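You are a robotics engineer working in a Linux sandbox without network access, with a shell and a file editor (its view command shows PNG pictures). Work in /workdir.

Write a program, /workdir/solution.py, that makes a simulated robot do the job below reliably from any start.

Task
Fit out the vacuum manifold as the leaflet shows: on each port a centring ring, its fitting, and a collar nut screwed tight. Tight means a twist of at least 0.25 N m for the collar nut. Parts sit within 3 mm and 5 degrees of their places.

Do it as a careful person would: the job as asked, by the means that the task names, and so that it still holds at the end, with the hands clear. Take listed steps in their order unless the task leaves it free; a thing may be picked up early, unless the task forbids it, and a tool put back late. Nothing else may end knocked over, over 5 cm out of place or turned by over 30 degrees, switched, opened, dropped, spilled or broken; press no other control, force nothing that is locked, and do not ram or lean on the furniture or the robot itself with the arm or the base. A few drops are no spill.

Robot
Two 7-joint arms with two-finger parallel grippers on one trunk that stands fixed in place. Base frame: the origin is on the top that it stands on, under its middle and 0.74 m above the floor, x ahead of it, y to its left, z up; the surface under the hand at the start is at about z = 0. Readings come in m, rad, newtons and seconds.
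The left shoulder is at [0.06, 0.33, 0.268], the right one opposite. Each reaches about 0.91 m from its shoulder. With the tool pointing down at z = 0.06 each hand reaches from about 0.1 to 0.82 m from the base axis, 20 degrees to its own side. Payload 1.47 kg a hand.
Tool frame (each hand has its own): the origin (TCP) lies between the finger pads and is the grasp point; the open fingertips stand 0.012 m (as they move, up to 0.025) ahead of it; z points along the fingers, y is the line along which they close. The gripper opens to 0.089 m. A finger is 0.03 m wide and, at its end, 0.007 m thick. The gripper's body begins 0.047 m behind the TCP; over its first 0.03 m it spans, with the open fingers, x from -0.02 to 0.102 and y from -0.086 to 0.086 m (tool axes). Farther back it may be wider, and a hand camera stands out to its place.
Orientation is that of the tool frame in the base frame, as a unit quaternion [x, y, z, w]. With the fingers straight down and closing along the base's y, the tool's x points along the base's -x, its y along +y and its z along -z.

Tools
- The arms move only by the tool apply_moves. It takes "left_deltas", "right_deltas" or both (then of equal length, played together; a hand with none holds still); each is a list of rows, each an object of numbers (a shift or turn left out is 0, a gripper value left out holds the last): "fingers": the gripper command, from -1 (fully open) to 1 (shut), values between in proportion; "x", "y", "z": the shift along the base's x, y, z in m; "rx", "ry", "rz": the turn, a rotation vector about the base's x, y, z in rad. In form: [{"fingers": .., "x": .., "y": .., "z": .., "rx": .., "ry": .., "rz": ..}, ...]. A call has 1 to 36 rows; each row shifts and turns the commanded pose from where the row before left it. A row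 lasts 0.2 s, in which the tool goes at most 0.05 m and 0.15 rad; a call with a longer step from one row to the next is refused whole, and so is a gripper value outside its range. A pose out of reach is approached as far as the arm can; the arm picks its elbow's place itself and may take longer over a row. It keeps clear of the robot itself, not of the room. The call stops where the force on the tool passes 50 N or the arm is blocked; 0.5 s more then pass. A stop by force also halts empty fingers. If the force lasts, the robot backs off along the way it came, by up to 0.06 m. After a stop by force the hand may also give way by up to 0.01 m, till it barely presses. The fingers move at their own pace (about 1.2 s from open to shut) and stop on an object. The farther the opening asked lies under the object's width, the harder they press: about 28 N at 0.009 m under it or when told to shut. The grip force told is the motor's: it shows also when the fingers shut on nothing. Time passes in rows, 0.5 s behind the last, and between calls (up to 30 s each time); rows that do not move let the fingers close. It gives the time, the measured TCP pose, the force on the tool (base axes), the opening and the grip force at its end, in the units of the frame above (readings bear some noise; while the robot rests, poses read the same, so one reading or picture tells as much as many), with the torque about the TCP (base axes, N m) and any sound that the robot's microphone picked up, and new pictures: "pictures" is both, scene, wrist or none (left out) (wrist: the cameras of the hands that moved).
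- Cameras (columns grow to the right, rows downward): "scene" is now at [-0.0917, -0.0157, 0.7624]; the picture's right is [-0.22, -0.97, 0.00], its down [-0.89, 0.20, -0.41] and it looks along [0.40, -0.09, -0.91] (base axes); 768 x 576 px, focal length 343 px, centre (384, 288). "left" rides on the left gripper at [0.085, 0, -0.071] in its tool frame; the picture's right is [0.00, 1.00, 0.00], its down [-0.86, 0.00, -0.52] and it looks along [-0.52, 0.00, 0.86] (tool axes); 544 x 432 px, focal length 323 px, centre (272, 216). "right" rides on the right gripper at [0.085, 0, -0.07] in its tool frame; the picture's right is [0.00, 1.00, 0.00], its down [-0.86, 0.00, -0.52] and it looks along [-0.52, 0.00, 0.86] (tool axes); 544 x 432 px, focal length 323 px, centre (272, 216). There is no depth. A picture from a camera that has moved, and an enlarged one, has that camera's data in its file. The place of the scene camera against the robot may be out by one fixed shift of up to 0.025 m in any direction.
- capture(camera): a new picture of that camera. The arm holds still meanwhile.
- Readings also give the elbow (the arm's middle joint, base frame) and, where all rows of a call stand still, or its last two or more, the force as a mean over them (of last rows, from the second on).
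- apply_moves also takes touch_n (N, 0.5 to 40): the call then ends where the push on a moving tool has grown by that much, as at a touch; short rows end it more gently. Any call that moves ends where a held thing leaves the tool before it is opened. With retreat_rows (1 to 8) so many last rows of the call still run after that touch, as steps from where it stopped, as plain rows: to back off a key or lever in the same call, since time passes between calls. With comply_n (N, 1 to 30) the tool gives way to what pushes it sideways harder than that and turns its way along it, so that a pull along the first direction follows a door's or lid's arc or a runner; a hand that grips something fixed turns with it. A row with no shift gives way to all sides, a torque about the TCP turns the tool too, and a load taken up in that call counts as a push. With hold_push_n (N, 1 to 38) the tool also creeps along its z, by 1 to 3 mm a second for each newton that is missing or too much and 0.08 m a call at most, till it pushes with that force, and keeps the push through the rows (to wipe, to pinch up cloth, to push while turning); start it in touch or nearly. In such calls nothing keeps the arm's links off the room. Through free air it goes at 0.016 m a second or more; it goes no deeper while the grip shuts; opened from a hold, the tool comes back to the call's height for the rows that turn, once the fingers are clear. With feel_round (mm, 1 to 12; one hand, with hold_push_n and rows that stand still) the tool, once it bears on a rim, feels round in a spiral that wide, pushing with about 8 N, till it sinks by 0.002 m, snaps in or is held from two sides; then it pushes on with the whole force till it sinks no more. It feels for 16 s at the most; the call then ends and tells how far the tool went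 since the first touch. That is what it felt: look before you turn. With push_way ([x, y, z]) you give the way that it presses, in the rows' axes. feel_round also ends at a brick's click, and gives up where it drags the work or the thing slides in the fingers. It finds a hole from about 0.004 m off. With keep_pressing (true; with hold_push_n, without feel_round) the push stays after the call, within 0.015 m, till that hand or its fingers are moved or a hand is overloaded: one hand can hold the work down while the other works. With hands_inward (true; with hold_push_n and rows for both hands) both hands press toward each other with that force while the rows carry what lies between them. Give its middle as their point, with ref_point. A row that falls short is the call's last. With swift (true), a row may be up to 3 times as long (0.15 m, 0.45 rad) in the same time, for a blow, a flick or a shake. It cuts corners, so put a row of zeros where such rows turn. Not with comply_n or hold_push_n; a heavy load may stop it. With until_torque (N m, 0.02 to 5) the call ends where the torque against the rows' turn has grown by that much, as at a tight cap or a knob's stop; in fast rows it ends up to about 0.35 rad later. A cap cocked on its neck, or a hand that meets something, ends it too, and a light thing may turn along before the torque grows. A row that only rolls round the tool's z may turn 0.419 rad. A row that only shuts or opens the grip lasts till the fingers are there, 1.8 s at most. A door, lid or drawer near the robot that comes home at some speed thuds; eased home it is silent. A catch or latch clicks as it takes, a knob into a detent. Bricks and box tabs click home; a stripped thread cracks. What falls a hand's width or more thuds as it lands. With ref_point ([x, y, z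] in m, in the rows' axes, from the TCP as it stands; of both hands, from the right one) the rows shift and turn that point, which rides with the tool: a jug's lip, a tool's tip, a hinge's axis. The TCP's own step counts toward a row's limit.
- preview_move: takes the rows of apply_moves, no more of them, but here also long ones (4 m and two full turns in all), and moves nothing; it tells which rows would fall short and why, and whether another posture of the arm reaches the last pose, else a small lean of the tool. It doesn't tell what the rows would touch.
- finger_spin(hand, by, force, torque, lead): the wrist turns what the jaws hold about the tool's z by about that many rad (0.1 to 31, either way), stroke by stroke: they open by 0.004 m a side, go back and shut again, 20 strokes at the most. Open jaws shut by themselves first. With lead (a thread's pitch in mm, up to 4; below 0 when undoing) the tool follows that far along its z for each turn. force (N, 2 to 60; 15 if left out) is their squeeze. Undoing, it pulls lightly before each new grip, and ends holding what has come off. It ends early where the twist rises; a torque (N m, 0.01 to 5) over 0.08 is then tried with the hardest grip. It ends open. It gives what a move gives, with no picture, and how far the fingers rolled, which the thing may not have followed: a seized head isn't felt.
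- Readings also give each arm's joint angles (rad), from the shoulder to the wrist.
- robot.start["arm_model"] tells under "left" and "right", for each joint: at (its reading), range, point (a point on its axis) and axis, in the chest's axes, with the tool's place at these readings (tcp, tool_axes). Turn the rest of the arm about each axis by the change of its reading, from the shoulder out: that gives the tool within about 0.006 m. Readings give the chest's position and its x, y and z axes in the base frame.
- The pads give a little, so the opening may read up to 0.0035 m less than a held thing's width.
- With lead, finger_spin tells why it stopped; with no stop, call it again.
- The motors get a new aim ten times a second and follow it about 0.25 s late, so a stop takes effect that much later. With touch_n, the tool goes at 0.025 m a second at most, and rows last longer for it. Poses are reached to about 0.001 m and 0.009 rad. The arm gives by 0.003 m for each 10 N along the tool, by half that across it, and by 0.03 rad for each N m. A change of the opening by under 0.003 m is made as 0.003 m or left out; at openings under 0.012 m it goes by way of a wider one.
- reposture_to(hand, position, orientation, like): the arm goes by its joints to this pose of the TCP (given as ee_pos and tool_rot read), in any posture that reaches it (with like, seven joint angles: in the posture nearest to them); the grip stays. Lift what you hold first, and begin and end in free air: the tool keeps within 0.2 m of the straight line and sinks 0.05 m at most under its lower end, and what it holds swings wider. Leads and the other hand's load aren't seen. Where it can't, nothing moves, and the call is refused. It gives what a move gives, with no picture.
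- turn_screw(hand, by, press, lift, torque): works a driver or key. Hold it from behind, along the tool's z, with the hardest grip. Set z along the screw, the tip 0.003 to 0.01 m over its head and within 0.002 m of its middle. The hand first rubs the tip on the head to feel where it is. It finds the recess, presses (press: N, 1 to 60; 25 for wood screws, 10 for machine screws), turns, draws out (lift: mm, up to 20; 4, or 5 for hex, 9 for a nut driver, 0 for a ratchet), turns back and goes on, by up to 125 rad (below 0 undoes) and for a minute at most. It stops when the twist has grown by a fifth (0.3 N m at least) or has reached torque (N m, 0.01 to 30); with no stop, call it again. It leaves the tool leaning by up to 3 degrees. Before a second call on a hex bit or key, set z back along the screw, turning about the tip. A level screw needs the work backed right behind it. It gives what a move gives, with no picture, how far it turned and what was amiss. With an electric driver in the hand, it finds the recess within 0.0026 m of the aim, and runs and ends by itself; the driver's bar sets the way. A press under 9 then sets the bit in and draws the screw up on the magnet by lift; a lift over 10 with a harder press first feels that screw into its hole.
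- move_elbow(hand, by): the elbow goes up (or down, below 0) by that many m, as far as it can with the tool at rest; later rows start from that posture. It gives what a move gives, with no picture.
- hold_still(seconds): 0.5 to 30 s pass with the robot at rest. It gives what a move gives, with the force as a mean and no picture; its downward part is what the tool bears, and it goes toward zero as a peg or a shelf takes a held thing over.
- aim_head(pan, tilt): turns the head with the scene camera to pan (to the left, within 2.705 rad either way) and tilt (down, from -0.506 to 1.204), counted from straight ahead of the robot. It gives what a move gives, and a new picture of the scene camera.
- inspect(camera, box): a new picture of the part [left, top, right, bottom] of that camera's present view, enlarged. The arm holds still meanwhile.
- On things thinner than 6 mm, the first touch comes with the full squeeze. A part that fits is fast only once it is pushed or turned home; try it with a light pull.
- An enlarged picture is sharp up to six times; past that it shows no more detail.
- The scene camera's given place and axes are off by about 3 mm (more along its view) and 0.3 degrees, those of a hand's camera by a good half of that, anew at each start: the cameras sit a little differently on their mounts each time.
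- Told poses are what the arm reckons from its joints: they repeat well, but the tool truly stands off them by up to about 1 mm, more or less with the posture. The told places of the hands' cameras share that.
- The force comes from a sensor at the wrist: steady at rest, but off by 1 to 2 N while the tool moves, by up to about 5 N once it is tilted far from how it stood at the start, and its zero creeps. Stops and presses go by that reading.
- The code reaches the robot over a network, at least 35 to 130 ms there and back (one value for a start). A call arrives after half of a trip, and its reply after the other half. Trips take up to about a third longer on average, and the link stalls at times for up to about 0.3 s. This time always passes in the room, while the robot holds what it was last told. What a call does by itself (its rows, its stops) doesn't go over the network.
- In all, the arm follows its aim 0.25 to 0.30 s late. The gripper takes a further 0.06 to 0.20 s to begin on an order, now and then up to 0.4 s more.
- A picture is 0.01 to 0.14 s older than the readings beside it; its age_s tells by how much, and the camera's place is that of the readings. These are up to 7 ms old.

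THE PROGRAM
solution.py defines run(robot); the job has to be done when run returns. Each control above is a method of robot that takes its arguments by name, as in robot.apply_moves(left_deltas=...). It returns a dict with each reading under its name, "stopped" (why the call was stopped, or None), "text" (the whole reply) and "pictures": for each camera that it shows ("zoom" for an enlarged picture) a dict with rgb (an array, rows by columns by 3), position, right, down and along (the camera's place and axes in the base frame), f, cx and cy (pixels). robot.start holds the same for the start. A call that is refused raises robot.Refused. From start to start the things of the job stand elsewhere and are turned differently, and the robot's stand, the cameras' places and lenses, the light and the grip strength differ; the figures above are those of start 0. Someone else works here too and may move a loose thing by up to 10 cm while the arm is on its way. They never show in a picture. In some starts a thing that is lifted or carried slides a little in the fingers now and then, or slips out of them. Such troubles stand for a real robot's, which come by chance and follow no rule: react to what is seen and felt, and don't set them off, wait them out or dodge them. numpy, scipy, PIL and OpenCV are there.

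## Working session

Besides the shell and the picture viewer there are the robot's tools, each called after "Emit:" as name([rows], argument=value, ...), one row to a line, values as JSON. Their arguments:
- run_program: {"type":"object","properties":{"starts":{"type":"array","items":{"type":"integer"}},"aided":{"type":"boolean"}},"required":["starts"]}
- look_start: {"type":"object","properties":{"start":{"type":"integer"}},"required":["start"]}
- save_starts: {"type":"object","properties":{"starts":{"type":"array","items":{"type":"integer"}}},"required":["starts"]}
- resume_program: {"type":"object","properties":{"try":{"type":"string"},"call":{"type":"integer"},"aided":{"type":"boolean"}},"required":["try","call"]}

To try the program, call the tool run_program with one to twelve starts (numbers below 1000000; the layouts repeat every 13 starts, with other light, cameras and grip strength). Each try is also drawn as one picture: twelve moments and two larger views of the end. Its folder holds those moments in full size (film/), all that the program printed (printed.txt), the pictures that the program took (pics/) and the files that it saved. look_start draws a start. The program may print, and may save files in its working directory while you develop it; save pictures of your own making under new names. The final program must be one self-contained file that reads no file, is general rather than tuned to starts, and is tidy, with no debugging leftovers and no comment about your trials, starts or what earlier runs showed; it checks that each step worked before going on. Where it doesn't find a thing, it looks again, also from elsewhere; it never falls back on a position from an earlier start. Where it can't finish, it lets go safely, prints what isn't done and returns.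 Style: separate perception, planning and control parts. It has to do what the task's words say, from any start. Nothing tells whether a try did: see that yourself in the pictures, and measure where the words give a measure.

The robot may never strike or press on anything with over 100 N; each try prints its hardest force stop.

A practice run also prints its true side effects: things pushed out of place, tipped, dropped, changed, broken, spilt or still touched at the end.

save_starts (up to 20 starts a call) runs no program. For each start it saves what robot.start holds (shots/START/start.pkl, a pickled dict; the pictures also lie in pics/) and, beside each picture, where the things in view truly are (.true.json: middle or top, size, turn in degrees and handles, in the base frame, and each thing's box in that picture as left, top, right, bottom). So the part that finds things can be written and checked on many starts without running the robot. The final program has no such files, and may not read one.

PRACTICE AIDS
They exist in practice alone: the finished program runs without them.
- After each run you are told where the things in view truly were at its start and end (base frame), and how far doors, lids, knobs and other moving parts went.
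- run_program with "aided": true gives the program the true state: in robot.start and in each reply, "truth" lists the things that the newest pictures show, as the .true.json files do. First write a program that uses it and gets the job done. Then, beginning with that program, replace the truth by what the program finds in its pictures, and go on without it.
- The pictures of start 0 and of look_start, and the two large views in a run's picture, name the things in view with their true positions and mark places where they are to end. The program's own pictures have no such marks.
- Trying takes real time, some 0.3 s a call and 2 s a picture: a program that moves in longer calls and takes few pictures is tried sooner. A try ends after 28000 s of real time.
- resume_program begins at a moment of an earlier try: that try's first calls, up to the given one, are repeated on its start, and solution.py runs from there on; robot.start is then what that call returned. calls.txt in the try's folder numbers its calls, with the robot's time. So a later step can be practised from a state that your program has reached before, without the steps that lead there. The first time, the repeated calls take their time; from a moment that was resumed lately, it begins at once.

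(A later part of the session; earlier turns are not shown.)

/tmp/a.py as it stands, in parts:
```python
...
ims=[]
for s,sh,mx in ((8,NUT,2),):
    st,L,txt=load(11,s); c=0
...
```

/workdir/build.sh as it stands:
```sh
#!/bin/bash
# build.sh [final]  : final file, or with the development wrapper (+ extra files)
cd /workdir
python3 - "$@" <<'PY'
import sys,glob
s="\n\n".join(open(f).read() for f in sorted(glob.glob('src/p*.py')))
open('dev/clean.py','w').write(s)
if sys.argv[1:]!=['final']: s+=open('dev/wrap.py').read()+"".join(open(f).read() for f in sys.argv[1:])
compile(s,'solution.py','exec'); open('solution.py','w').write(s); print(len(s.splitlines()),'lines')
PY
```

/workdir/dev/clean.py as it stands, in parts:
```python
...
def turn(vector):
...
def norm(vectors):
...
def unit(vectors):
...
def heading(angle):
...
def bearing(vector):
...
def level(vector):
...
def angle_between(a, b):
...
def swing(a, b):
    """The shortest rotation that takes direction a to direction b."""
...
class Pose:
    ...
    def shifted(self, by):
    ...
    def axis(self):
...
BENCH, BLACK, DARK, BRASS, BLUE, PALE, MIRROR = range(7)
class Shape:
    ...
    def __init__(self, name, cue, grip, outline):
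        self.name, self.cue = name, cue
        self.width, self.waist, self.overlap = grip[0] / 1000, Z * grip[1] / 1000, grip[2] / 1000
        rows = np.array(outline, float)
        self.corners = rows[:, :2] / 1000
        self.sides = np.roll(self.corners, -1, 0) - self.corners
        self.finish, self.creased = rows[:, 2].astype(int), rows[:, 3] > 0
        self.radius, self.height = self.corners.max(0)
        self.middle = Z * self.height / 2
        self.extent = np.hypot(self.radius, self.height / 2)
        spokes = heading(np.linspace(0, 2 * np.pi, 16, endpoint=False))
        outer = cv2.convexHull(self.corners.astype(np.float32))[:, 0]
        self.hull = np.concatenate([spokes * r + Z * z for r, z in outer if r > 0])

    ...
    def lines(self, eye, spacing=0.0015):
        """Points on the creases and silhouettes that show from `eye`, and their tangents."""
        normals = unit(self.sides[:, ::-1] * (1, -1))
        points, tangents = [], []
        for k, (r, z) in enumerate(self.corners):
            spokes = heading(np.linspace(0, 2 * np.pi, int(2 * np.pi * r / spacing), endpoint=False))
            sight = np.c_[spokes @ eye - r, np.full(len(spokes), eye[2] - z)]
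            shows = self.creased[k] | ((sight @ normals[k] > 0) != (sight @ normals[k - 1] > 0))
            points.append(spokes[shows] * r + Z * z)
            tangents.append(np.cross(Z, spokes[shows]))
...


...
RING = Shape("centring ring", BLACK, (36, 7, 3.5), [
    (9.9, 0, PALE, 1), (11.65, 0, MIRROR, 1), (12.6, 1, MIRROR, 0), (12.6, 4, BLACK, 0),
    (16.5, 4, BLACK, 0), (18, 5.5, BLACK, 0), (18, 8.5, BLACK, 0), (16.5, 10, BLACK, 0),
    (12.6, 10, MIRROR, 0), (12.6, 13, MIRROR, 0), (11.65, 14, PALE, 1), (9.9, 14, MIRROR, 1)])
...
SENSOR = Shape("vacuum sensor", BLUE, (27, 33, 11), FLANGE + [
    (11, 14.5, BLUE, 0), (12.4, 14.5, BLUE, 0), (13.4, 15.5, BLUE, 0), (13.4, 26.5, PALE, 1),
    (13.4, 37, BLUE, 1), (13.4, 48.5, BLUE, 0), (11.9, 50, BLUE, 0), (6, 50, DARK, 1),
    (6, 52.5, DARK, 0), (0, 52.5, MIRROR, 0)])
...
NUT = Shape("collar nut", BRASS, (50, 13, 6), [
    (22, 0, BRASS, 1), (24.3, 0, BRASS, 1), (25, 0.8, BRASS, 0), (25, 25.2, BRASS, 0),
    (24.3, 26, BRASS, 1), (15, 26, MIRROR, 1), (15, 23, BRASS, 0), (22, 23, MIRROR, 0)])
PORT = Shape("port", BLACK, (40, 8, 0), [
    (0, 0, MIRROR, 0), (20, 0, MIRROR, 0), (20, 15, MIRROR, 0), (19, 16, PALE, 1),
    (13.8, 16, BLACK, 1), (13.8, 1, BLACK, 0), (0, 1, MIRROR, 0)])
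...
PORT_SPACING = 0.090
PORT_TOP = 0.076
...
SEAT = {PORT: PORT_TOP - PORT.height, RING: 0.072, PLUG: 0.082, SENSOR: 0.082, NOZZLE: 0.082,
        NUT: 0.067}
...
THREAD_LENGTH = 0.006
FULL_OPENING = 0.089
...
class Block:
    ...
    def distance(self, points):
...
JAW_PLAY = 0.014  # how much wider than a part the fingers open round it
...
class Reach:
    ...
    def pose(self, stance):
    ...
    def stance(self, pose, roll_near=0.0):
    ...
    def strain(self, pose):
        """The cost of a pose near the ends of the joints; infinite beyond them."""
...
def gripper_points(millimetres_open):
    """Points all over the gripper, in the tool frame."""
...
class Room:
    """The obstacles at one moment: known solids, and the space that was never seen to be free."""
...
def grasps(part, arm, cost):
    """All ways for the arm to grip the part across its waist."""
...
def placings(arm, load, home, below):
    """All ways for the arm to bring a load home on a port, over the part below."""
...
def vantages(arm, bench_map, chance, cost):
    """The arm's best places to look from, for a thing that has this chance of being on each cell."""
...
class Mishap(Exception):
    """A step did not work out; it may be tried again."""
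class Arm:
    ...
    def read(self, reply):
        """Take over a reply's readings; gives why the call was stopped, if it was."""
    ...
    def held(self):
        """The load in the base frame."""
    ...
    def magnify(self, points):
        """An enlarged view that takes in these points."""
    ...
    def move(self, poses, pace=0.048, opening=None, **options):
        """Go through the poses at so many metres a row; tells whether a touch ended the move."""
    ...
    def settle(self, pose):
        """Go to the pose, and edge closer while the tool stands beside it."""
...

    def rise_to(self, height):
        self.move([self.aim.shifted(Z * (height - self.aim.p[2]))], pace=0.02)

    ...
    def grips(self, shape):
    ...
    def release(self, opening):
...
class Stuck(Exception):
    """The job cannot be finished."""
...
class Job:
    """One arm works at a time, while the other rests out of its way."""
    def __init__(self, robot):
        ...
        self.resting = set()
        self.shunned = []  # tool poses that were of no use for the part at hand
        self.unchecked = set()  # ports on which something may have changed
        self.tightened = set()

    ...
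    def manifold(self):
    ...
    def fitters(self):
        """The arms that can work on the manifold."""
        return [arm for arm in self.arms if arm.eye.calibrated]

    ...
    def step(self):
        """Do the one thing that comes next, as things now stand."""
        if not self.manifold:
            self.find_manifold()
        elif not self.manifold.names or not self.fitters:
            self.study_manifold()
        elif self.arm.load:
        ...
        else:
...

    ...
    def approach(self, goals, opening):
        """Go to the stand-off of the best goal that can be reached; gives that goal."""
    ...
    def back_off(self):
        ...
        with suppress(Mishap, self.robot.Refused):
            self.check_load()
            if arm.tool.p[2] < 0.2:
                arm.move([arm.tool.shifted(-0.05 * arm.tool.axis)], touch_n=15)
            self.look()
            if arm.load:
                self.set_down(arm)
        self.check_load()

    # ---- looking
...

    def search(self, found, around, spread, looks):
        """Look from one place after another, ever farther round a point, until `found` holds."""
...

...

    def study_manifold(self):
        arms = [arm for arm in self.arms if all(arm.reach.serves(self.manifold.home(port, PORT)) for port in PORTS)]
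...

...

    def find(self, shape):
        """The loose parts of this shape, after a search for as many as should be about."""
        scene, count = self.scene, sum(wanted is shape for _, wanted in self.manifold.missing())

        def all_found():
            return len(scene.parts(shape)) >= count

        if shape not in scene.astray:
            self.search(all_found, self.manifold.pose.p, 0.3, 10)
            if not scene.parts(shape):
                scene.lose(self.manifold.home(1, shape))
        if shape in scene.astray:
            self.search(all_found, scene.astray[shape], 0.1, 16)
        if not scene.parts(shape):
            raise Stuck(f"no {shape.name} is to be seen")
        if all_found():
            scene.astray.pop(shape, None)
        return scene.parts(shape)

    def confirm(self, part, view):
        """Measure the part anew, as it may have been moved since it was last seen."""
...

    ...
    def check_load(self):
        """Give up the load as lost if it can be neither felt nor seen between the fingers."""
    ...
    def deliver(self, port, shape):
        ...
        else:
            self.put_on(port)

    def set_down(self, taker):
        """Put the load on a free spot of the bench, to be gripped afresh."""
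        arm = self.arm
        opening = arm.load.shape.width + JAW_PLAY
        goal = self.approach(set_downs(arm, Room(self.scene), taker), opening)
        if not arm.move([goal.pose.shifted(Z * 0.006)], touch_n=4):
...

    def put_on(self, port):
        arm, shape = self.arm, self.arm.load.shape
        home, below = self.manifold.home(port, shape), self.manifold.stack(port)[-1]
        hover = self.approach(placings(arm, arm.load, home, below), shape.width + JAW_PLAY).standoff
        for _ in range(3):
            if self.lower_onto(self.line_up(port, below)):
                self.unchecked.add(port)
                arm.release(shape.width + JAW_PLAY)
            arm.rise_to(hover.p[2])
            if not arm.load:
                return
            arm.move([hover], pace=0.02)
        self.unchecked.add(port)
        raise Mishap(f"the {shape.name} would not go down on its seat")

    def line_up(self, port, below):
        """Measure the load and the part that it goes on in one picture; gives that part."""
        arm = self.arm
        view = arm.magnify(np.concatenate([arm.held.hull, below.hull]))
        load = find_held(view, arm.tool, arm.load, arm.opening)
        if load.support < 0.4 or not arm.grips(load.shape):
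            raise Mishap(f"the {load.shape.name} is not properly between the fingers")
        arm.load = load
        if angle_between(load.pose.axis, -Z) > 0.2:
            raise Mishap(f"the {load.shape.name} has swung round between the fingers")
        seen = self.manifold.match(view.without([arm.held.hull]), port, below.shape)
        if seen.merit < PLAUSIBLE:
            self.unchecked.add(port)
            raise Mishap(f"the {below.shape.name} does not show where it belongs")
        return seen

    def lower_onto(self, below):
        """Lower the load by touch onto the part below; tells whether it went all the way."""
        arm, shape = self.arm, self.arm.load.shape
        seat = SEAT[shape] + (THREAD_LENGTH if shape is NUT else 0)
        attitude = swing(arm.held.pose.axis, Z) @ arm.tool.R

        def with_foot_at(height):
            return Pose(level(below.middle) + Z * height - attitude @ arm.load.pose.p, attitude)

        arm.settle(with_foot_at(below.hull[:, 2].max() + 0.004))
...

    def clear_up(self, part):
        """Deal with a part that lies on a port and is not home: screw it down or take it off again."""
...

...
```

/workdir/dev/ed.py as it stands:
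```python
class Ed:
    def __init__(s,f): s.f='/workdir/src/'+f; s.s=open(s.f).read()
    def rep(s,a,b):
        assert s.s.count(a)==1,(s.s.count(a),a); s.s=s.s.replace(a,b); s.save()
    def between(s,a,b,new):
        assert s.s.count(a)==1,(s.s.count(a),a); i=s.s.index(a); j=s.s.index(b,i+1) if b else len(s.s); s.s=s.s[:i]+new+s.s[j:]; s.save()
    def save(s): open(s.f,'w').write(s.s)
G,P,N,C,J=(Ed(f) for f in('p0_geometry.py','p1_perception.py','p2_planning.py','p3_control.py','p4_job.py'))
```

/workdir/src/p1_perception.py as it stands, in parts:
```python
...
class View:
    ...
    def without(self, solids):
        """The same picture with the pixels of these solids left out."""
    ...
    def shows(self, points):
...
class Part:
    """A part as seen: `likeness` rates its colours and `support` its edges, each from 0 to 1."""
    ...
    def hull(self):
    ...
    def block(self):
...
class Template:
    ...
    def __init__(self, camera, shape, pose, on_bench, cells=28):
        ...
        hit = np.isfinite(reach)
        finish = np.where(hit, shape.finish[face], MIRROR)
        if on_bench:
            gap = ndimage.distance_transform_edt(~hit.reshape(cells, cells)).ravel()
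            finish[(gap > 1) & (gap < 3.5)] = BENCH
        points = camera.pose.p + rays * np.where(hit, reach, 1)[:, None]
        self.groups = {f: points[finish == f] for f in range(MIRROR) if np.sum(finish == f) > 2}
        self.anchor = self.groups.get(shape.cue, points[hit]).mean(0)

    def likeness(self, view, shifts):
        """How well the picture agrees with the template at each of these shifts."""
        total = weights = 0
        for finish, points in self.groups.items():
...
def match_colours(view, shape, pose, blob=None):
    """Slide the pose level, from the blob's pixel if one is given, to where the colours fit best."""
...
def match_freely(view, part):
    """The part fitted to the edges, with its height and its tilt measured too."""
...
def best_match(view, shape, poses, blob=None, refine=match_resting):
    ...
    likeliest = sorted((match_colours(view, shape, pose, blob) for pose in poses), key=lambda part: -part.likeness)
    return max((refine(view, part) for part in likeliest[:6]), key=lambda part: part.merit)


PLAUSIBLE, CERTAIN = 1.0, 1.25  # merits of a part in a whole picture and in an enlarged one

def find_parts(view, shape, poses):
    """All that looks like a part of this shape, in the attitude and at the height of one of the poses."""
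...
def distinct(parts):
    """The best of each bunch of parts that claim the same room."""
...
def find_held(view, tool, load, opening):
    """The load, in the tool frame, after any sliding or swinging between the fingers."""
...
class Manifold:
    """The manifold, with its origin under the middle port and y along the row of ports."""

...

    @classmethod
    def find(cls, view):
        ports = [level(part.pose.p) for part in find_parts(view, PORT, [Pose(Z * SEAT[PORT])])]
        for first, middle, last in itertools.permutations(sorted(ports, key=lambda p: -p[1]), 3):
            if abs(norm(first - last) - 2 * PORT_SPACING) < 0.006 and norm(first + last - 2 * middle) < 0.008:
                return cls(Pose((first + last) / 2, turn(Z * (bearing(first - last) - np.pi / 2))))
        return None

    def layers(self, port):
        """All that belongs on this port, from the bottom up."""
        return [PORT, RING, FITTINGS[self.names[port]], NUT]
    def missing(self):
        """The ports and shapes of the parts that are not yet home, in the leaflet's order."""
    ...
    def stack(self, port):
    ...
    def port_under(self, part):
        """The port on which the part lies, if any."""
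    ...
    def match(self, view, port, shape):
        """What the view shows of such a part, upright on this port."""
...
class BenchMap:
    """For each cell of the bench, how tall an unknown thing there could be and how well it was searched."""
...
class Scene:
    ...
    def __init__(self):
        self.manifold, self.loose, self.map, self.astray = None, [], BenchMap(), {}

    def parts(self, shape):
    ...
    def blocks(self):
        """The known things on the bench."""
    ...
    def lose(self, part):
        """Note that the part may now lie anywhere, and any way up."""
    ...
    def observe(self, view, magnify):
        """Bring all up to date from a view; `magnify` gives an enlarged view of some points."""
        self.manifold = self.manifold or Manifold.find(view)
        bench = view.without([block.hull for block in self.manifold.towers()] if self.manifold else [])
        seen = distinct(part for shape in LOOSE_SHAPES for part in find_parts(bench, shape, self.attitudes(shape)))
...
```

View /workdir/view/a.png

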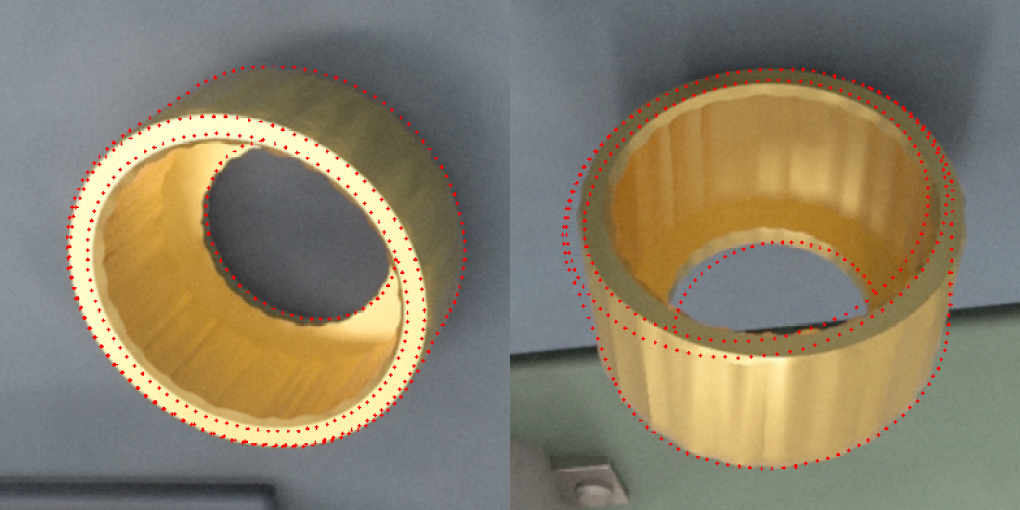

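```bash
cd /workdir && cat > /tmp/e.py <<'EOF'
exec(open('/workdir/dev/ed.py').read())
G.rep("(22, 0, BRASS, 1), (24.3, 0, BRASS, 1)","(21, 0, BRASS, 1), (24.3, 0, BRASS, 1)")
G.rep("(22, 23, MIRROR, 0)])","(21, 23, BRASS, 0)])")
G.rep('''        self.finish, self.creased =''','''        self.normals = unit(self.sides[:, ::-1] * (1, -1))
        self.finish, self.creased =''')
G.rep('''        normals = unit(self.sides[:, ::-1] * (1, -1))
        points, tangents = [], []''','''        points, tangents = [], []''')
G.rep("((sight @ normals[k] > 0) != (sight @ normals[k - 1] > 0))","((sight @ self.normals[k] > 0) != (sight @ self.normals[k - 1] > 0))")
P.rep('''        finish = np.where(hit, shape.finish[face], MIRROR)
        if on_bench:''','''        points = camera.pose.p + rays * np.where(hit, reach, 1)[:, None]
        finish = np.where(hit, shape.finish[face], MIRROR)
        if pose.axis[2] < 0.8:  # on a fallen part, bare metal is pale where it mirrors the ceiling
            normals = (unit(level(back @ points)) * shape.normals[face, :1] + Z * shape.normals[face, 1:]) @ pose.R.T
            upward = unit(rays - 2 * normals * np.sum(rays * normals, 1, keepdims=True))[:, 2]
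            finish = np.where(hit & (finish >= PALE), np.where(upward > 0.4, PALE, MIRROR), finish)
        if on_bench:''')
P.rep('''            finish[(gap > 1) & (gap < 3.5)] = BENCH
        points = camera.pose.p + rays * np.where(hit, reach, 1)[:, None]
''','''            finish[(gap > 1) & (gap < 3.5)] = BENCH
''')
P.rep('''    return max((refine(view, part) for part in likeliest[:6]), key=lambda part: part.merit)
''','''    best = max((refine(view, part) for part in likeliest[:6]), key=lambda part: part.merit)
    if best.support and abs(best.pose.axis[2]) < 0.8:
        turned = [best.pose.turned(turn(Z * yaw), best.middle) for yaw in (-0.24, -0.16, -0.08, 0, 0.08, 0.16, 0.24)]
        best = max((refine(view, match_colours(view, shape, pose)) for pose in turned), key=lambda part: part.merit)
    return best
''')
P.rep("PLAUSIBLE, CERTAIN = 1.0, 1.25","PLAUSIBLE, CERTAIN = 1.0, 1.5")
P.between("    @classmethod\n    def find(cls, view):","    def layers(",'''    @classmethod
    def among(cls, ports):
        """The manifold, if three of the things that look like ports stand in a row as its ports do."""
        places = sorted((level(port.middle) for port in ports), key=lambda place: -place[1])
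        for first, middle, last in itertools.permutations(places, 3):
            if abs(norm(first - last) - 2 * PORT_SPACING) < 0.01 and norm(first + last - 2 * middle) < 0.015:
                return cls(Pose((first + last) / 2, turn(Z * (bearing(first - last) - np.pi / 2))))
        return None

''')
P.rep('''        self.manifold, self.loose, self.map, self.astray = None, [], BenchMap(), {}''','''        self.manifold, self.ports, self.loose, self.map, self.astray = None, [], [], BenchMap(), {}''')
P.rep('''        self.manifold = self.manifold or Manifold.find(view)
''','''        if not self.manifold:
            self.ports = distinct(self.ports + find_parts(view, PORT, [Pose(Z * SEAT[PORT])]))
            self.manifold = Manifold.among(self.ports)
''')
J.between("    def search(self","    def study_manifold(",'''    def look_around(self, point, spread):
        """Look from where most of the unsearched bench round this point shows."""
        bench_map = self.scene.map
        chance = bench_map.unsearched * np.exp(-(norm(bench_map.cells - level(point)) / spread) ** 2)
        goals = [goal for arm in self.arms for goal in vantages(arm, bench_map, chance, 0.2 * (arm is not self.arm))]
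        self.shunned.append(self.approach(goals, FULL_OPENING).pose)
        self.look()

    def find_manifold(self):
        ahead = 0.35 * heading(self.robot.start["head pan, tilt"][0])
        for spread in np.linspace(0.12, 0.5, 16):
            self.look_around(next((port.middle for port in self.scene.ports if port.merit > CERTAIN), ahead), spread)
            if self.manifold:
                return
        raise Stuck("the manifold is nowhere to be seen")

''')
J.between("    def find(self, shape):","    def confirm(",'''    def find(self, shape):
        """The loose parts of this shape, after a search for as many as should be about."""
        scene, count = self.scene, sum(wanted is shape for _, wanted in self.manifold.missing())
        for look in range(24):
            if len(scene.parts(shape)) >= count:
                scene.astray.pop(shape, None)
                return scene.parts(shape)
            if scene.parts(shape) and look >= 8:
                return scene.parts(shape)
            if look == 12:
                scene.lose(self.manifold.home(1, shape))
            if shape in scene.astray:
                self.look_around(scene.astray[shape], 0.1 + 0.02 * look)
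            else:
                self.look_around(self.manifold.pose.p, 0.3 + 0.02 * look)
        raise Stuck(f"no {shape.name} is to be seen")

''')
J.rep('''        """The arms that can work on the manifold."""
        return [arm for arm in self.arms if arm.eye.calibrated]''','''        """The arms that can work on the manifold, less one that found no way to the port at hand."""
        arms = [arm for arm in self.arms if arm.eye.calibrated]
        return [arm for arm in arms if arm is not self.barred] or arms''')
J.rep('''        self.unchecked = set()  #''','''        self.barred = None  # likewise, an arm
        self.unchecked = set()  #''')
J.rep('''            self.shunned = []
        else:''','''            self.shunned, self.barred = [], None
        else:''')
J.rep('''        else:
            self.put_on(port)
''','''        else:
            try:
                self.put_on(port)
            except NoWay:
                self.barred = arm
                self.set_down(self.fitters[0])
''')
J.between("    def put_on(self, port):","    def clear_up(",'''    def put_on(self, port):
        """Lower the load onto the port and let go of it there."""
        arm, shape = self.arm, self.arm.load.shape
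        home, below = self.manifold.home(port, shape), self.manifold.stack(port)[-1]
        hover = self.approach(placings(arm, arm.load, home, below), shape.width + JAW_PLAY).standoff
        self.unchecked.add(port)
        for _ in range(3):
            if self.lower_onto(self.line_up(port, below)):
                arm.release(shape.width + JAW_PLAY)
                arm.rise_to(hover.p[2])
                return
            if arm.rise_to(hover.p[2], touch_n=8):
                break
        raise Mishap(f"the {shape.name} would not go down on its seat")

    def line_up(self, port, below):
        """Measure the load and the part that it goes on in one picture; gives that part."""
        arm = self.arm
        view = arm.magnify(np.concatenate([arm.held.hull, below.hull]))
        load = find_held(view, arm.tool, arm.load, arm.opening)
        if load.support < 0.5 or not arm.grips(load.shape):
            raise Mishap(f"the {load.shape.name} is not properly between the fingers")
        arm.load = load
        if angle_between(load.pose.axis, -Z) > 0.2:
            raise Mishap(f"the {load.shape.name} has swung round between the fingers")
        view = view.without([arm.held.hull])
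        seen = self.manifold.match(view, port, below.shape)
        if seen.merit < PLAUSIBLE or match_freely(view, seen).tilt > 0.07:
            raise Mishap(f"the {below.shape.name} does not sit as it should")
        return seen

    def lower_onto(self, below):
        """Lower the load by touch until it all but rests on the part below; tells whether it got there."""
        arm, shape = self.arm, self.arm.load.shape
        attitude = swing(arm.held.pose.axis, Z) @ arm.tool.R

        def with_foot_at(height):
            return Pose(level(below.middle) + Z * height - attitude @ arm.load.pose.p, attitude)

        clear = with_foot_at(below.hull[:, 2].max() + 0.004)
        if arm.move([clear], touch_n=3):
            return False
        arm.settle(clear)
        if shape is NUT:
            if not arm.move([with_foot_at(SEAT[NUT] + THREAD_LENGTH + 0.007)], touch_n=3):
                arm.move([with_foot_at(SEAT[NUT] + THREAD_LENGTH)], pace=0.001, touch_n=3)
            return self.on_thread(arm.held)
        arm.move([with_foot_at(SEAT[shape] + 0.001)], pace=0.001, touch_n=3)
        return arm.held.pose.p[2] < SEAT[shape] + 0.0028

    def on_thread(self, part):
        """Whether the part is a nut that is so far down on a port that the thread may hold it."""
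        return part.shape is NUT and self.manifold.port_under(part) is not None and part.pose.p[2] < PORT_TOP + 0.015

''')
J.rep('''            self.check_load()
            if arm.tool.p[2] < 0.2:
                arm.move([arm.tool.shifted(-0.05 * arm.tool.axis)], touch_n=15)
''','''            self.check_load()
            if arm.load and self.on_thread(arm.held):
                arm.release(NUT.width + JAW_PLAY)
            lowest = (arm.held.hull if arm.load else arm.tool @ gripper_points(round(1000 * arm.opening)))[:, 2].min()
            tops = [block.hull[:, 2].max() for block in self.scene.blocks() if norm(level(block.middle - arm.tool.p)) < 0.06]
            if (lack := max([SENSOR.height, *tops]) + 0.01 - lowest) > 0:
                arm.rise_to(arm.tool.p[2] + lack, touch_n=10)
''')
C.rep('''    def rise_to(self, height):
        self.move([self.aim.shifted(Z * (height - self.aim.p[2]))], pace=0.02)''','''    def rise_to(self, height, **options):
        return self.move([self.aim.shifted(Z * (height - self.aim.p[2]))], pace=0.02, **options)''')
EOF
python3 /tmp/e.py; bash build.sh; sed -i 's/((8,NUT,2),)/((8,NUT,4),(6,RING,8))/' /tmp/a.py; python3 /tmp/a.py | cut -c1-170; tail -12 runs/011_start12/printed.txt | cut -c1-200 | grep -c PREVIEW; cat > dev/dry.py <<'EOF'
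# planning smoke test: which bench places can be picked from, without the robot
exec(open('/workdir/dev/lg.py').read())
class R:
    class Refused(Exception): pass
def mkjob(s,man):
    r=R(); r.start=pickle.load(open(f'/workdir/shots/{s}/start.pkl','rb')); job=Job(r)
    job.scene.map.ceiling[:]=0; job.scene.manifold=Manifold(Pose(np.array(man))); return job
if __name__=='__main__':
    job=mkjob(12,[0.26,-0.408,0]); p=Part(NUT,Pose(np.array([0.196,-0.421,0]))); job.scene.loose=[p]
    for stacks in ([PORT],[PORT,RING,SENSOR],[PORT,RING,SENSOR,NUT]):
        job.manifold.stacks=[stacks]*3; room=Room(job.scene)
        for a in job.arms:
            gs=list(grasps(p,a,0)); ok=[g for g in gs if np.isfinite(a.reach.strain(g.pose)+a.reach.strain(g.standoff))]
            hand=gripper_points(64); res=[]
            for g in ok:
                pts=(g.pose@hand+np.linspace(0,g.standoff.p-g.pose.p,4)[:,None]).reshape(-1,3)
                d=[b.distance(pts).min() for b in room.blocks]; d[5]=1; res.append((round(min(d)*1000,1),int(np.argmin(d)),np.round(a.reach.stance(g.pose)[3:],2).tolist()))
            print(len(stacks),a.side,len(gs),len(ok),sorted(res)[::-1][:3])
EOF
python3 dev/dry.py | sed 's/np.float64//g'
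```

```text
1711 lines
8 231 [('collar nut', [0.343, -0.255, 0.013], 180)] <nut [342.6, -254.2, 26.0] ax[0.0, -0.0, -1.0] l0.93 s0.86> [342.6, -254.2, 13.0]
8 250 [('collar nut', [0.345, -0.37, 0.025], 90)] <nut [346.9, -357.1, 24.8] ax[-0.169, -0.986, -0.005] l0.76 s0.94> [344.7, -369.9, 24.7]
8 271 [('collar nut', [0.416, -0.366, 0.025], 90)] <nut [416.1, -377.1, 25.0] ax[0.038, 0.999, 0.004] l0.95 s0.71> [416.6, -364.1, 25.0]
6 146 [('centring ring', [0.3, 0.049, 0.018], 90)] <ring [290.6, 28.0, 18.0] ax[0.707, 0.707, 0.0] l0.48 s0.00> [295.6, 32.9, 18.0]
6 153 [('centring ring', [0.3, 0.049, 0.018], 90)] <ring [288.5, 44.6, 18.0] ax[0.924, 0.383, 0.0] l0.45 s0.00> [294.9, 47.3, 18.0]
6 161 [('centring ring', [0.3, 0.049, 0.018], 90)] <ring [293.9, 45.8, 17.7] ax[0.981, 0.192, -0.001] l0.95 s0.66> [300.8, 47.1, 17.7]
6 218 [('centring ring', [0.121, 0.122, 0.018], 90)] <ring [113.6, 124.0, 17.7] ax[0.985, -0.175, -0.001] l0.88 s1.00> [120.4, 122.8, 17.7]
6 303 [('centring ring', [0.289, 0.049, 0.018], 90)] <ring [275.7, 48.9, 18.0] ax[1.0, 0.0, 0.0] l0.45 s0.00> [282.7, 48.9, 18.0]
6 371 [('centring ring', [0.161, 0.099, 0.018], 90)] <ring [159.8, 98.7, 18.0] ax[1.0, 0.0, 0.0] l0.45 s0.00> [166.8, 98.7, 18.0]
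6 552 [('centring ring', [0.272, 0.036, 0.018], 90)] <ring [259.3, 35.8, 18.0] ax[1.0, 0.0, 0.0] l0.45 s0.00> [266.3, 35.8, 18.0]
6 669 [('centring ring', [0.161, 0.091, 0.018], 90)] <ring [153.3, 91.2, 18.0] ax[1.0, -0.002, -0.001] l0.95 s0.97> [160.3, 91.2, 18.0]
0
1 left 612 118 [((-7.7), 3, [-0.38, -0.32, -0.88]), ((-7.7), 3, [-0.38, -0.32, -0.88]), ((-8.4), 3, [-0.18, -0.98, -0.18])]
1 right 612 237 [((1.2), 3, [-0.1, 0.23, 0.43]), ((1.2), 3, [-0.1, 0.23, 0.43]), ((0.5), 1, [-0.06, 0.24, 0.25])]
3 left 612 118 [((-13.0), 3, [-0.35, -0.94, -0.36]), ((-13.0), 3, [-0.38, -0.32, -0.88]), ((-14.2), 2, [-0.58, -0.48, 2.26])]
3 right 612 237 [((0.3), 0, [0.92, -0.39, 1.17]), ((0.3), 0, [0.92, -0.39, -1.97]), ((0.0), 0, [1.0, -0.05, 1.52])]
4 left 612 118 [((-18.0), 3, [-0.35, -0.94, -0.36]), ((-18.0), 3, [-0.38, -0.32, -0.88]), ((-19.2), 2, [-0.58, -0.48, 2.26])]
4 right 612 237 [((0.3), 0, [0.92, -0.39, 1.17]), ((0.3), 0, [0.92, -0.39, -1.97]), ((0.0), 0, [1.0, -0.05, 1.52])]
```

```bash
cd /workdir && wc -l src/*.py && cat src/p0_geometry.py
```

```text
  259 src/p0_geometry.py
  613 src/p1_perception.py
  225 src/p2_planning.py
  138 src/p3_control.py
  404 src/p4_job.py
 1639 total
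"""Fit out the vacuum manifold: a centring ring, a fitting and a tight collar nut on each port.

The file has five parts: geometry, perception, planning, control and the job itself.
Lengths are in metres and angles in radians, but part outlines are in millimetres.
"""
import copy
import itertools
from contextlib import suppress
from dataclasses import dataclass, field, replace
from functools import cached_property, lru_cache

import cv2
import numpy as np
from scipy import ndimage
from scipy.optimize import least_squares
from scipy.spatial.transform import Rotation

# ======================================================================================
# Geometry: poses, the parts and the gripper
# ======================================================================================

X, Y, Z = np.eye(3)


def turn(vector):
    return Rotation.from_rotvec(vector).as_matrix()


def rotation_vector(matrix):
    return Rotation.from_matrix(matrix).as_rotvec()


def norm(vectors):
    return np.linalg.norm(vectors, axis=-1)


def unit(vectors):
    return vectors / np.maximum(norm(vectors), 1e-12)[..., None]


def wrap(angle):
    return (angle + np.pi) % (2 * np.pi) - np.pi


def heading(angle):
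    return np.stack([np.cos(angle), np.sin(angle), np.zeros_like(angle)], -1)


def bearing(vector):
    return np.arctan2(vector[1], vector[0])


def level(vector):
    return vector * (1, 1, 0)


def angle_between(a, b):
    return np.arctan2(norm(np.cross(a, b)), a @ b)


def swing(a, b):
    """The shortest rotation that takes direction a to direction b."""
    axis = np.cross(a, b)
    return turn((unit(axis) if norm(axis) > 1e-9 else X) * angle_between(a, b))


def grid(*axes):
    return np.stack(np.meshgrid(*axes, indexing="ij"), -1).reshape(-1, len(axes))


def ramp(values, zero, one):
    return np.clip((values - zero) / (one - zero), 0, 1)


@dataclass(eq=False)
class Pose:
    p: np.ndarray
    R: np.ndarray = field(default_factory=lambda: np.eye(3))

    def __matmul__(self, other):
        if isinstance(other, Pose):
            return Pose(self.R @ other.p + self.p, self.R @ other.R)
        return other @ self.R.T + self.p

    def inverse(self):
        back = np.linalg.inv(self.R)
        return Pose(-back @ self.p, back)

    def shifted(self, by):
        return Pose(self.p + by, self.R)

    def turned(self, matrix, about):
        return Pose(about + matrix @ (self.p - about), matrix @ self.R)

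    @property
    def axis(self):
        return self.R[:, 2]


BENCH, BLACK, DARK, BRASS, BLUE, PALE, MIRROR = range(7)


class Shape:
    """A solid of revolution about z with its foot at z = 0.

    Each outline row holds a radius, a height, the finish of the face that runs on to the
    next row, and whether this corner shows as a line even where it is no silhouette.
    `cue` is the finish to search for. `grip` holds the gripped diameter, the height of the
    grip on the axis and how far the fingertips reach past that point.
    """

    def __init__(self, name, cue, grip, outline):
        self.name, self.cue = name, cue
        self.width, self.waist, self.overlap = grip[0] / 1000, Z * grip[1] / 1000, grip[2] / 1000
        rows = np.array(outline, float)
        self.corners = rows[:, :2] / 1000
        self.sides = np.roll(self.corners, -1, 0) - self.corners
        self.normals = unit(self.sides[:, ::-1] * (1, -1))
        self.finish, self.creased = rows[:, 2].astype(int), rows[:, 3] > 0
        self.radius, self.height = self.corners.max(0)
        self.middle = Z * self.height / 2
        self.extent = np.hypot(self.radius, self.height / 2)
        spokes = heading(np.linspace(0, 2 * np.pi, 16, endpoint=False))
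        outer = cv2.convexHull(self.corners.astype(np.float32))[:, 0]
        self.hull = np.concatenate([spokes * r + Z * z for r, z in outer if r > 0])

    def cast(self, eye, rays):
        """For each ray the multiple of it at which it meets the solid, and the face it meets."""
        (r, z), (dr, dz) = self.corners.T, self.sides.T
        dx, dy, up = rays.T[:, :, None]
        flat = dz == 0
        with np.errstate(all="ignore"):
            slope = dr / dz
            base = r + slope * (eye[2] - z)
            a = dx * dx + dy * dy - (slope * up) ** 2
            b = eye[0] * dx + eye[1] * dy - base * slope * up
            c = eye[0] ** 2 + eye[1] ** 2 - base ** 2
            t = np.where(flat, (z - eye[2]) / up, (-b - np.sign(dz) * np.sqrt(b * b - a * c)) / a)
            along = np.where(flat, (np.hypot(eye[0] + t * dx, eye[1] + t * dy) - r) / dr,
                             (eye[2] + t * up - z) / dz)
            t = np.where((along >= 0) & (along <= 1) & (t > 0), t, np.inf)
        return t.min(1), t.argmin(1)

    def lines(self, eye, spacing=0.0015):
        """Points on the creases and silhouettes that show from `eye`, and their tangents."""
        points, tangents = [], []
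        for k, (r, z) in enumerate(self.corners):
            spokes = heading(np.linspace(0, 2 * np.pi, int(2 * np.pi * r / spacing), endpoint=False))
            sight = np.c_[spokes @ eye - r, np.full(len(spokes), eye[2] - z)]
            shows = self.creased[k] | ((sight @ self.normals[k] > 0) != (sight @ self.normals[k - 1] > 0))
            points.append(spokes[shows] * r + Z * z)
            tangents.append(np.cross(Z, spokes[shows]))
            dr, dz = self.sides[k]
            grazing = (r + (eye[2] - z) * dr / dz) / (norm(eye[:2]) + 1e-9) if dz > 0.0025 else 1
            for side in (-1, 1) if abs(grazing) < 1 else ():
                spoke = heading(bearing(eye) + side * np.arccos(grazing))
                foot, edge = spoke * r + Z * z, spoke * dr + Z * dz
                count = int(norm(np.cross(edge, unit(eye - foot))) / spacing)
                points.append(foot + np.outer((np.arange(count) + 0.5) / max(count, 1), edge))
                tangents.append(np.tile(unit(edge), (count, 1)))
        points, tangents = np.concatenate(points), np.concatenate(tangents)
        reach, _ = self.cast(eye, points - eye)
        seen = (1 - reach) * norm(points - eye) < 0.0005
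        return points[seen], tangents[seen]


FLANGE = [(0, 5, MIRROR, 0), (13.8, 5, MIRROR, 0), (13.8, 0, MIRROR, 1), (18, 0, MIRROR, 1),
          (18, 8, PALE, 1), (11, 8, MIRROR, 0)]
RING = Shape("centring ring", BLACK, (36, 7, 3.5), [
    (9.9, 0, PALE, 1), (11.65, 0, MIRROR, 1), (12.6, 1, MIRROR, 0), (12.6, 4, BLACK, 0),
    (16.5, 4, BLACK, 0), (18, 5.5, BLACK, 0), (18, 8.5, BLACK, 0), (16.5, 10, BLACK, 0),
    (12.6, 10, MIRROR, 0), (12.6, 13, MIRROR, 0), (11.65, 14, PALE, 1), (9.9, 14, MIRROR, 1)])
PLUG = Shape("vent plug", DARK, (25.5, 33, 11), FLANGE + [
    (11, 14.5, BRASS, 0), (12, 14.5, BRASS, 1), (12, 29, BRASS, 0), (6, 29, BRASS, 0),
    (6, 34.7, DARK, 0), (12.7, 34.7, DARK, 0), (12.7, 45.5, DARK, 0), (12, 47, DARK, 0),
    (3.1, 47.4, BRASS, 1), (0, 47.4, MIRROR, 0)])
SENSOR = Shape("vacuum sensor", BLUE, (27, 33, 11), FLANGE + [
    (11, 14.5, BLUE, 0), (12.4, 14.5, BLUE, 0), (13.4, 15.5, BLUE, 0), (13.4, 26.5, PALE, 1),
    (13.4, 37, BLUE, 1), (13.4, 48.5, BLUE, 0), (11.9, 50, BLUE, 0), (6, 50, DARK, 1),
    (6, 52.5, DARK, 0), (0, 52.5, MIRROR, 0)])
NOZZLE = Shape("hose nozzle", PALE, (16, 31, 11), FLANGE + [
    (11, 14.5, PALE, 0), (8, 14.5, MIRROR, 0), (8.2, 46.5, MIRROR, 0), (6.5, 48.5, PALE, 1),
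    (5.1, 48.5, BLACK, 1), (0, 48.5, MIRROR, 0)])
NUT = Shape("collar nut", BRASS, (50, 13, 6), [
    (21, 0, BRASS, 1), (24.3, 0, BRASS, 1), (25, 0.8, BRASS, 0), (25, 25.2, BRASS, 0),
    (24.3, 26, BRASS, 1), (15, 26, MIRROR, 1), (15, 23, BRASS, 0), (21, 23, BRASS, 0)])
PORT = Shape("port", BLACK, (40, 8, 0), [
    (0, 0, MIRROR, 0), (20, 0, MIRROR, 0), (20, 15, MIRROR, 0), (19, 16, PALE, 1),
    (13.8, 16, BLACK, 1), (13.8, 1, BLACK, 0), (0, 1, MIRROR, 0)])

FITTINGS = {"VENT": PLUG, "GAUGE": SENSOR, "HOSE": NOZZLE}
LOOSE_SHAPES = (RING, PLUG, SENSOR, NOZZLE, NUT)
PORTS = range(len(FITTINGS))
PORT_SPACING = 0.090
PORT_TOP = 0.076
# The height of each part's foot over the bench when it is home.
SEAT = {PORT: PORT_TOP - PORT.height, RING: 0.072, PLUG: 0.082, SENSOR: 0.082, NOZZLE: 0.082,
        NUT: 0.067}
THREAD_PITCH = 0.002
THREAD_LENGTH = 0.006

FULL_OPENING = 0.089
FINGER_HALF_WIDTH = 0.015


def fingertip(opening):
    """How far the fingertips stand ahead of the TCP; they swing forward as they shut."""
    return np.interp(opening, (0.022, 0.036, 0.049, 0.067, 0.089),
                     (0.025, 0.0241, 0.0228, 0.0194, 0.012))


def finger_boxes(opening):
    """Low and high corners, in the tool frame, of the boxes round the fingers and their links."""
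    tip, inner, half = fingertip(opening), opening / 2, FINGER_HALF_WIDTH + 0.0005
    one_side = np.array([[(-half, inner, tip - 0.040), (half, inner + 0.007, tip)],
                         [(-0.009, inner, tip - 0.040), (0.009, inner + 0.013, tip - 0.008)],
                         [(-0.014, inner, tip - 0.056), (0.014, inner + 0.022, tip - 0.040)],
                         [(-0.014, inner, -0.085), (0.014, 0.053 + 0.75 * inner, tip - 0.056)]])
    return np.concatenate([one_side, one_side * (1, -1, 1)])


BODY_BOXES = np.array([[(-0.026, -0.052, -0.080), (0.026, 0.052, -0.047)],
                       [(-0.034, -0.052, -0.150), (0.034, 0.052, -0.080)],
                       [(-0.040, -0.045, -0.220), (0.040, 0.045, -0.150)],
                       [(-0.058, -0.022, -0.125), (-0.030, 0.022, -0.078)],
                       [(0.030, -0.006, -0.125), (0.075, 0.006, -0.085)],
                       [(0.070, -0.014, -0.100), (0.108, 0.014, -0.062)]])


@dataclass(eq=False)
class Block:
    """A box with rounded upright edges; without length and width it is a cylinder."""
    pose: Pose
    height: float
    radius: float = 0.0
    half_sides: tuple = (0.0, 0.0)

    def distance(self, points):
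        local = (points - self.pose.p) @ self.pose.R
        aside = norm(np.maximum(abs(local[..., :2]) - self.half_sides, 0)) - self.radius
        return np.maximum(aside, abs(local[..., 2] - self.height / 2) - self.height / 2)

    @property
    def middle(self):
        return self.pose @ (Z * self.height / 2)

    @property
    def hull(self):
        spokes = heading((np.arange(16) + 0.5) * np.pi / 8)
        foot = spokes * self.radius + np.sign(spokes) * (*self.half_sides, 0)
        return self.pose @ np.concatenate([foot, foot + Z * self.height])


# The camera post with its foot and bracket, and the bases and shoulders of the arms.
ROBOT_STAND = [Block(Pose(np.array([0.0, 0.0, 0.0])), 0.09, radius=0.05),
               Block(Pose(np.array([-0.01, 0.0, 0.09])), 0.017, half_sides=(0.09, 0.026)),
               Block(Pose(np.array([-0.008, 0.0, 0.1])), 0.7, half_sides=(0.023, 0.015)),
               *(Block(Pose(np.array([0.06, y, z])), 0.3, radius)
                 for y in (0.33, -0.33) for z, radius in ((0.0, 0.063), (0.2, 0.12)))]
```

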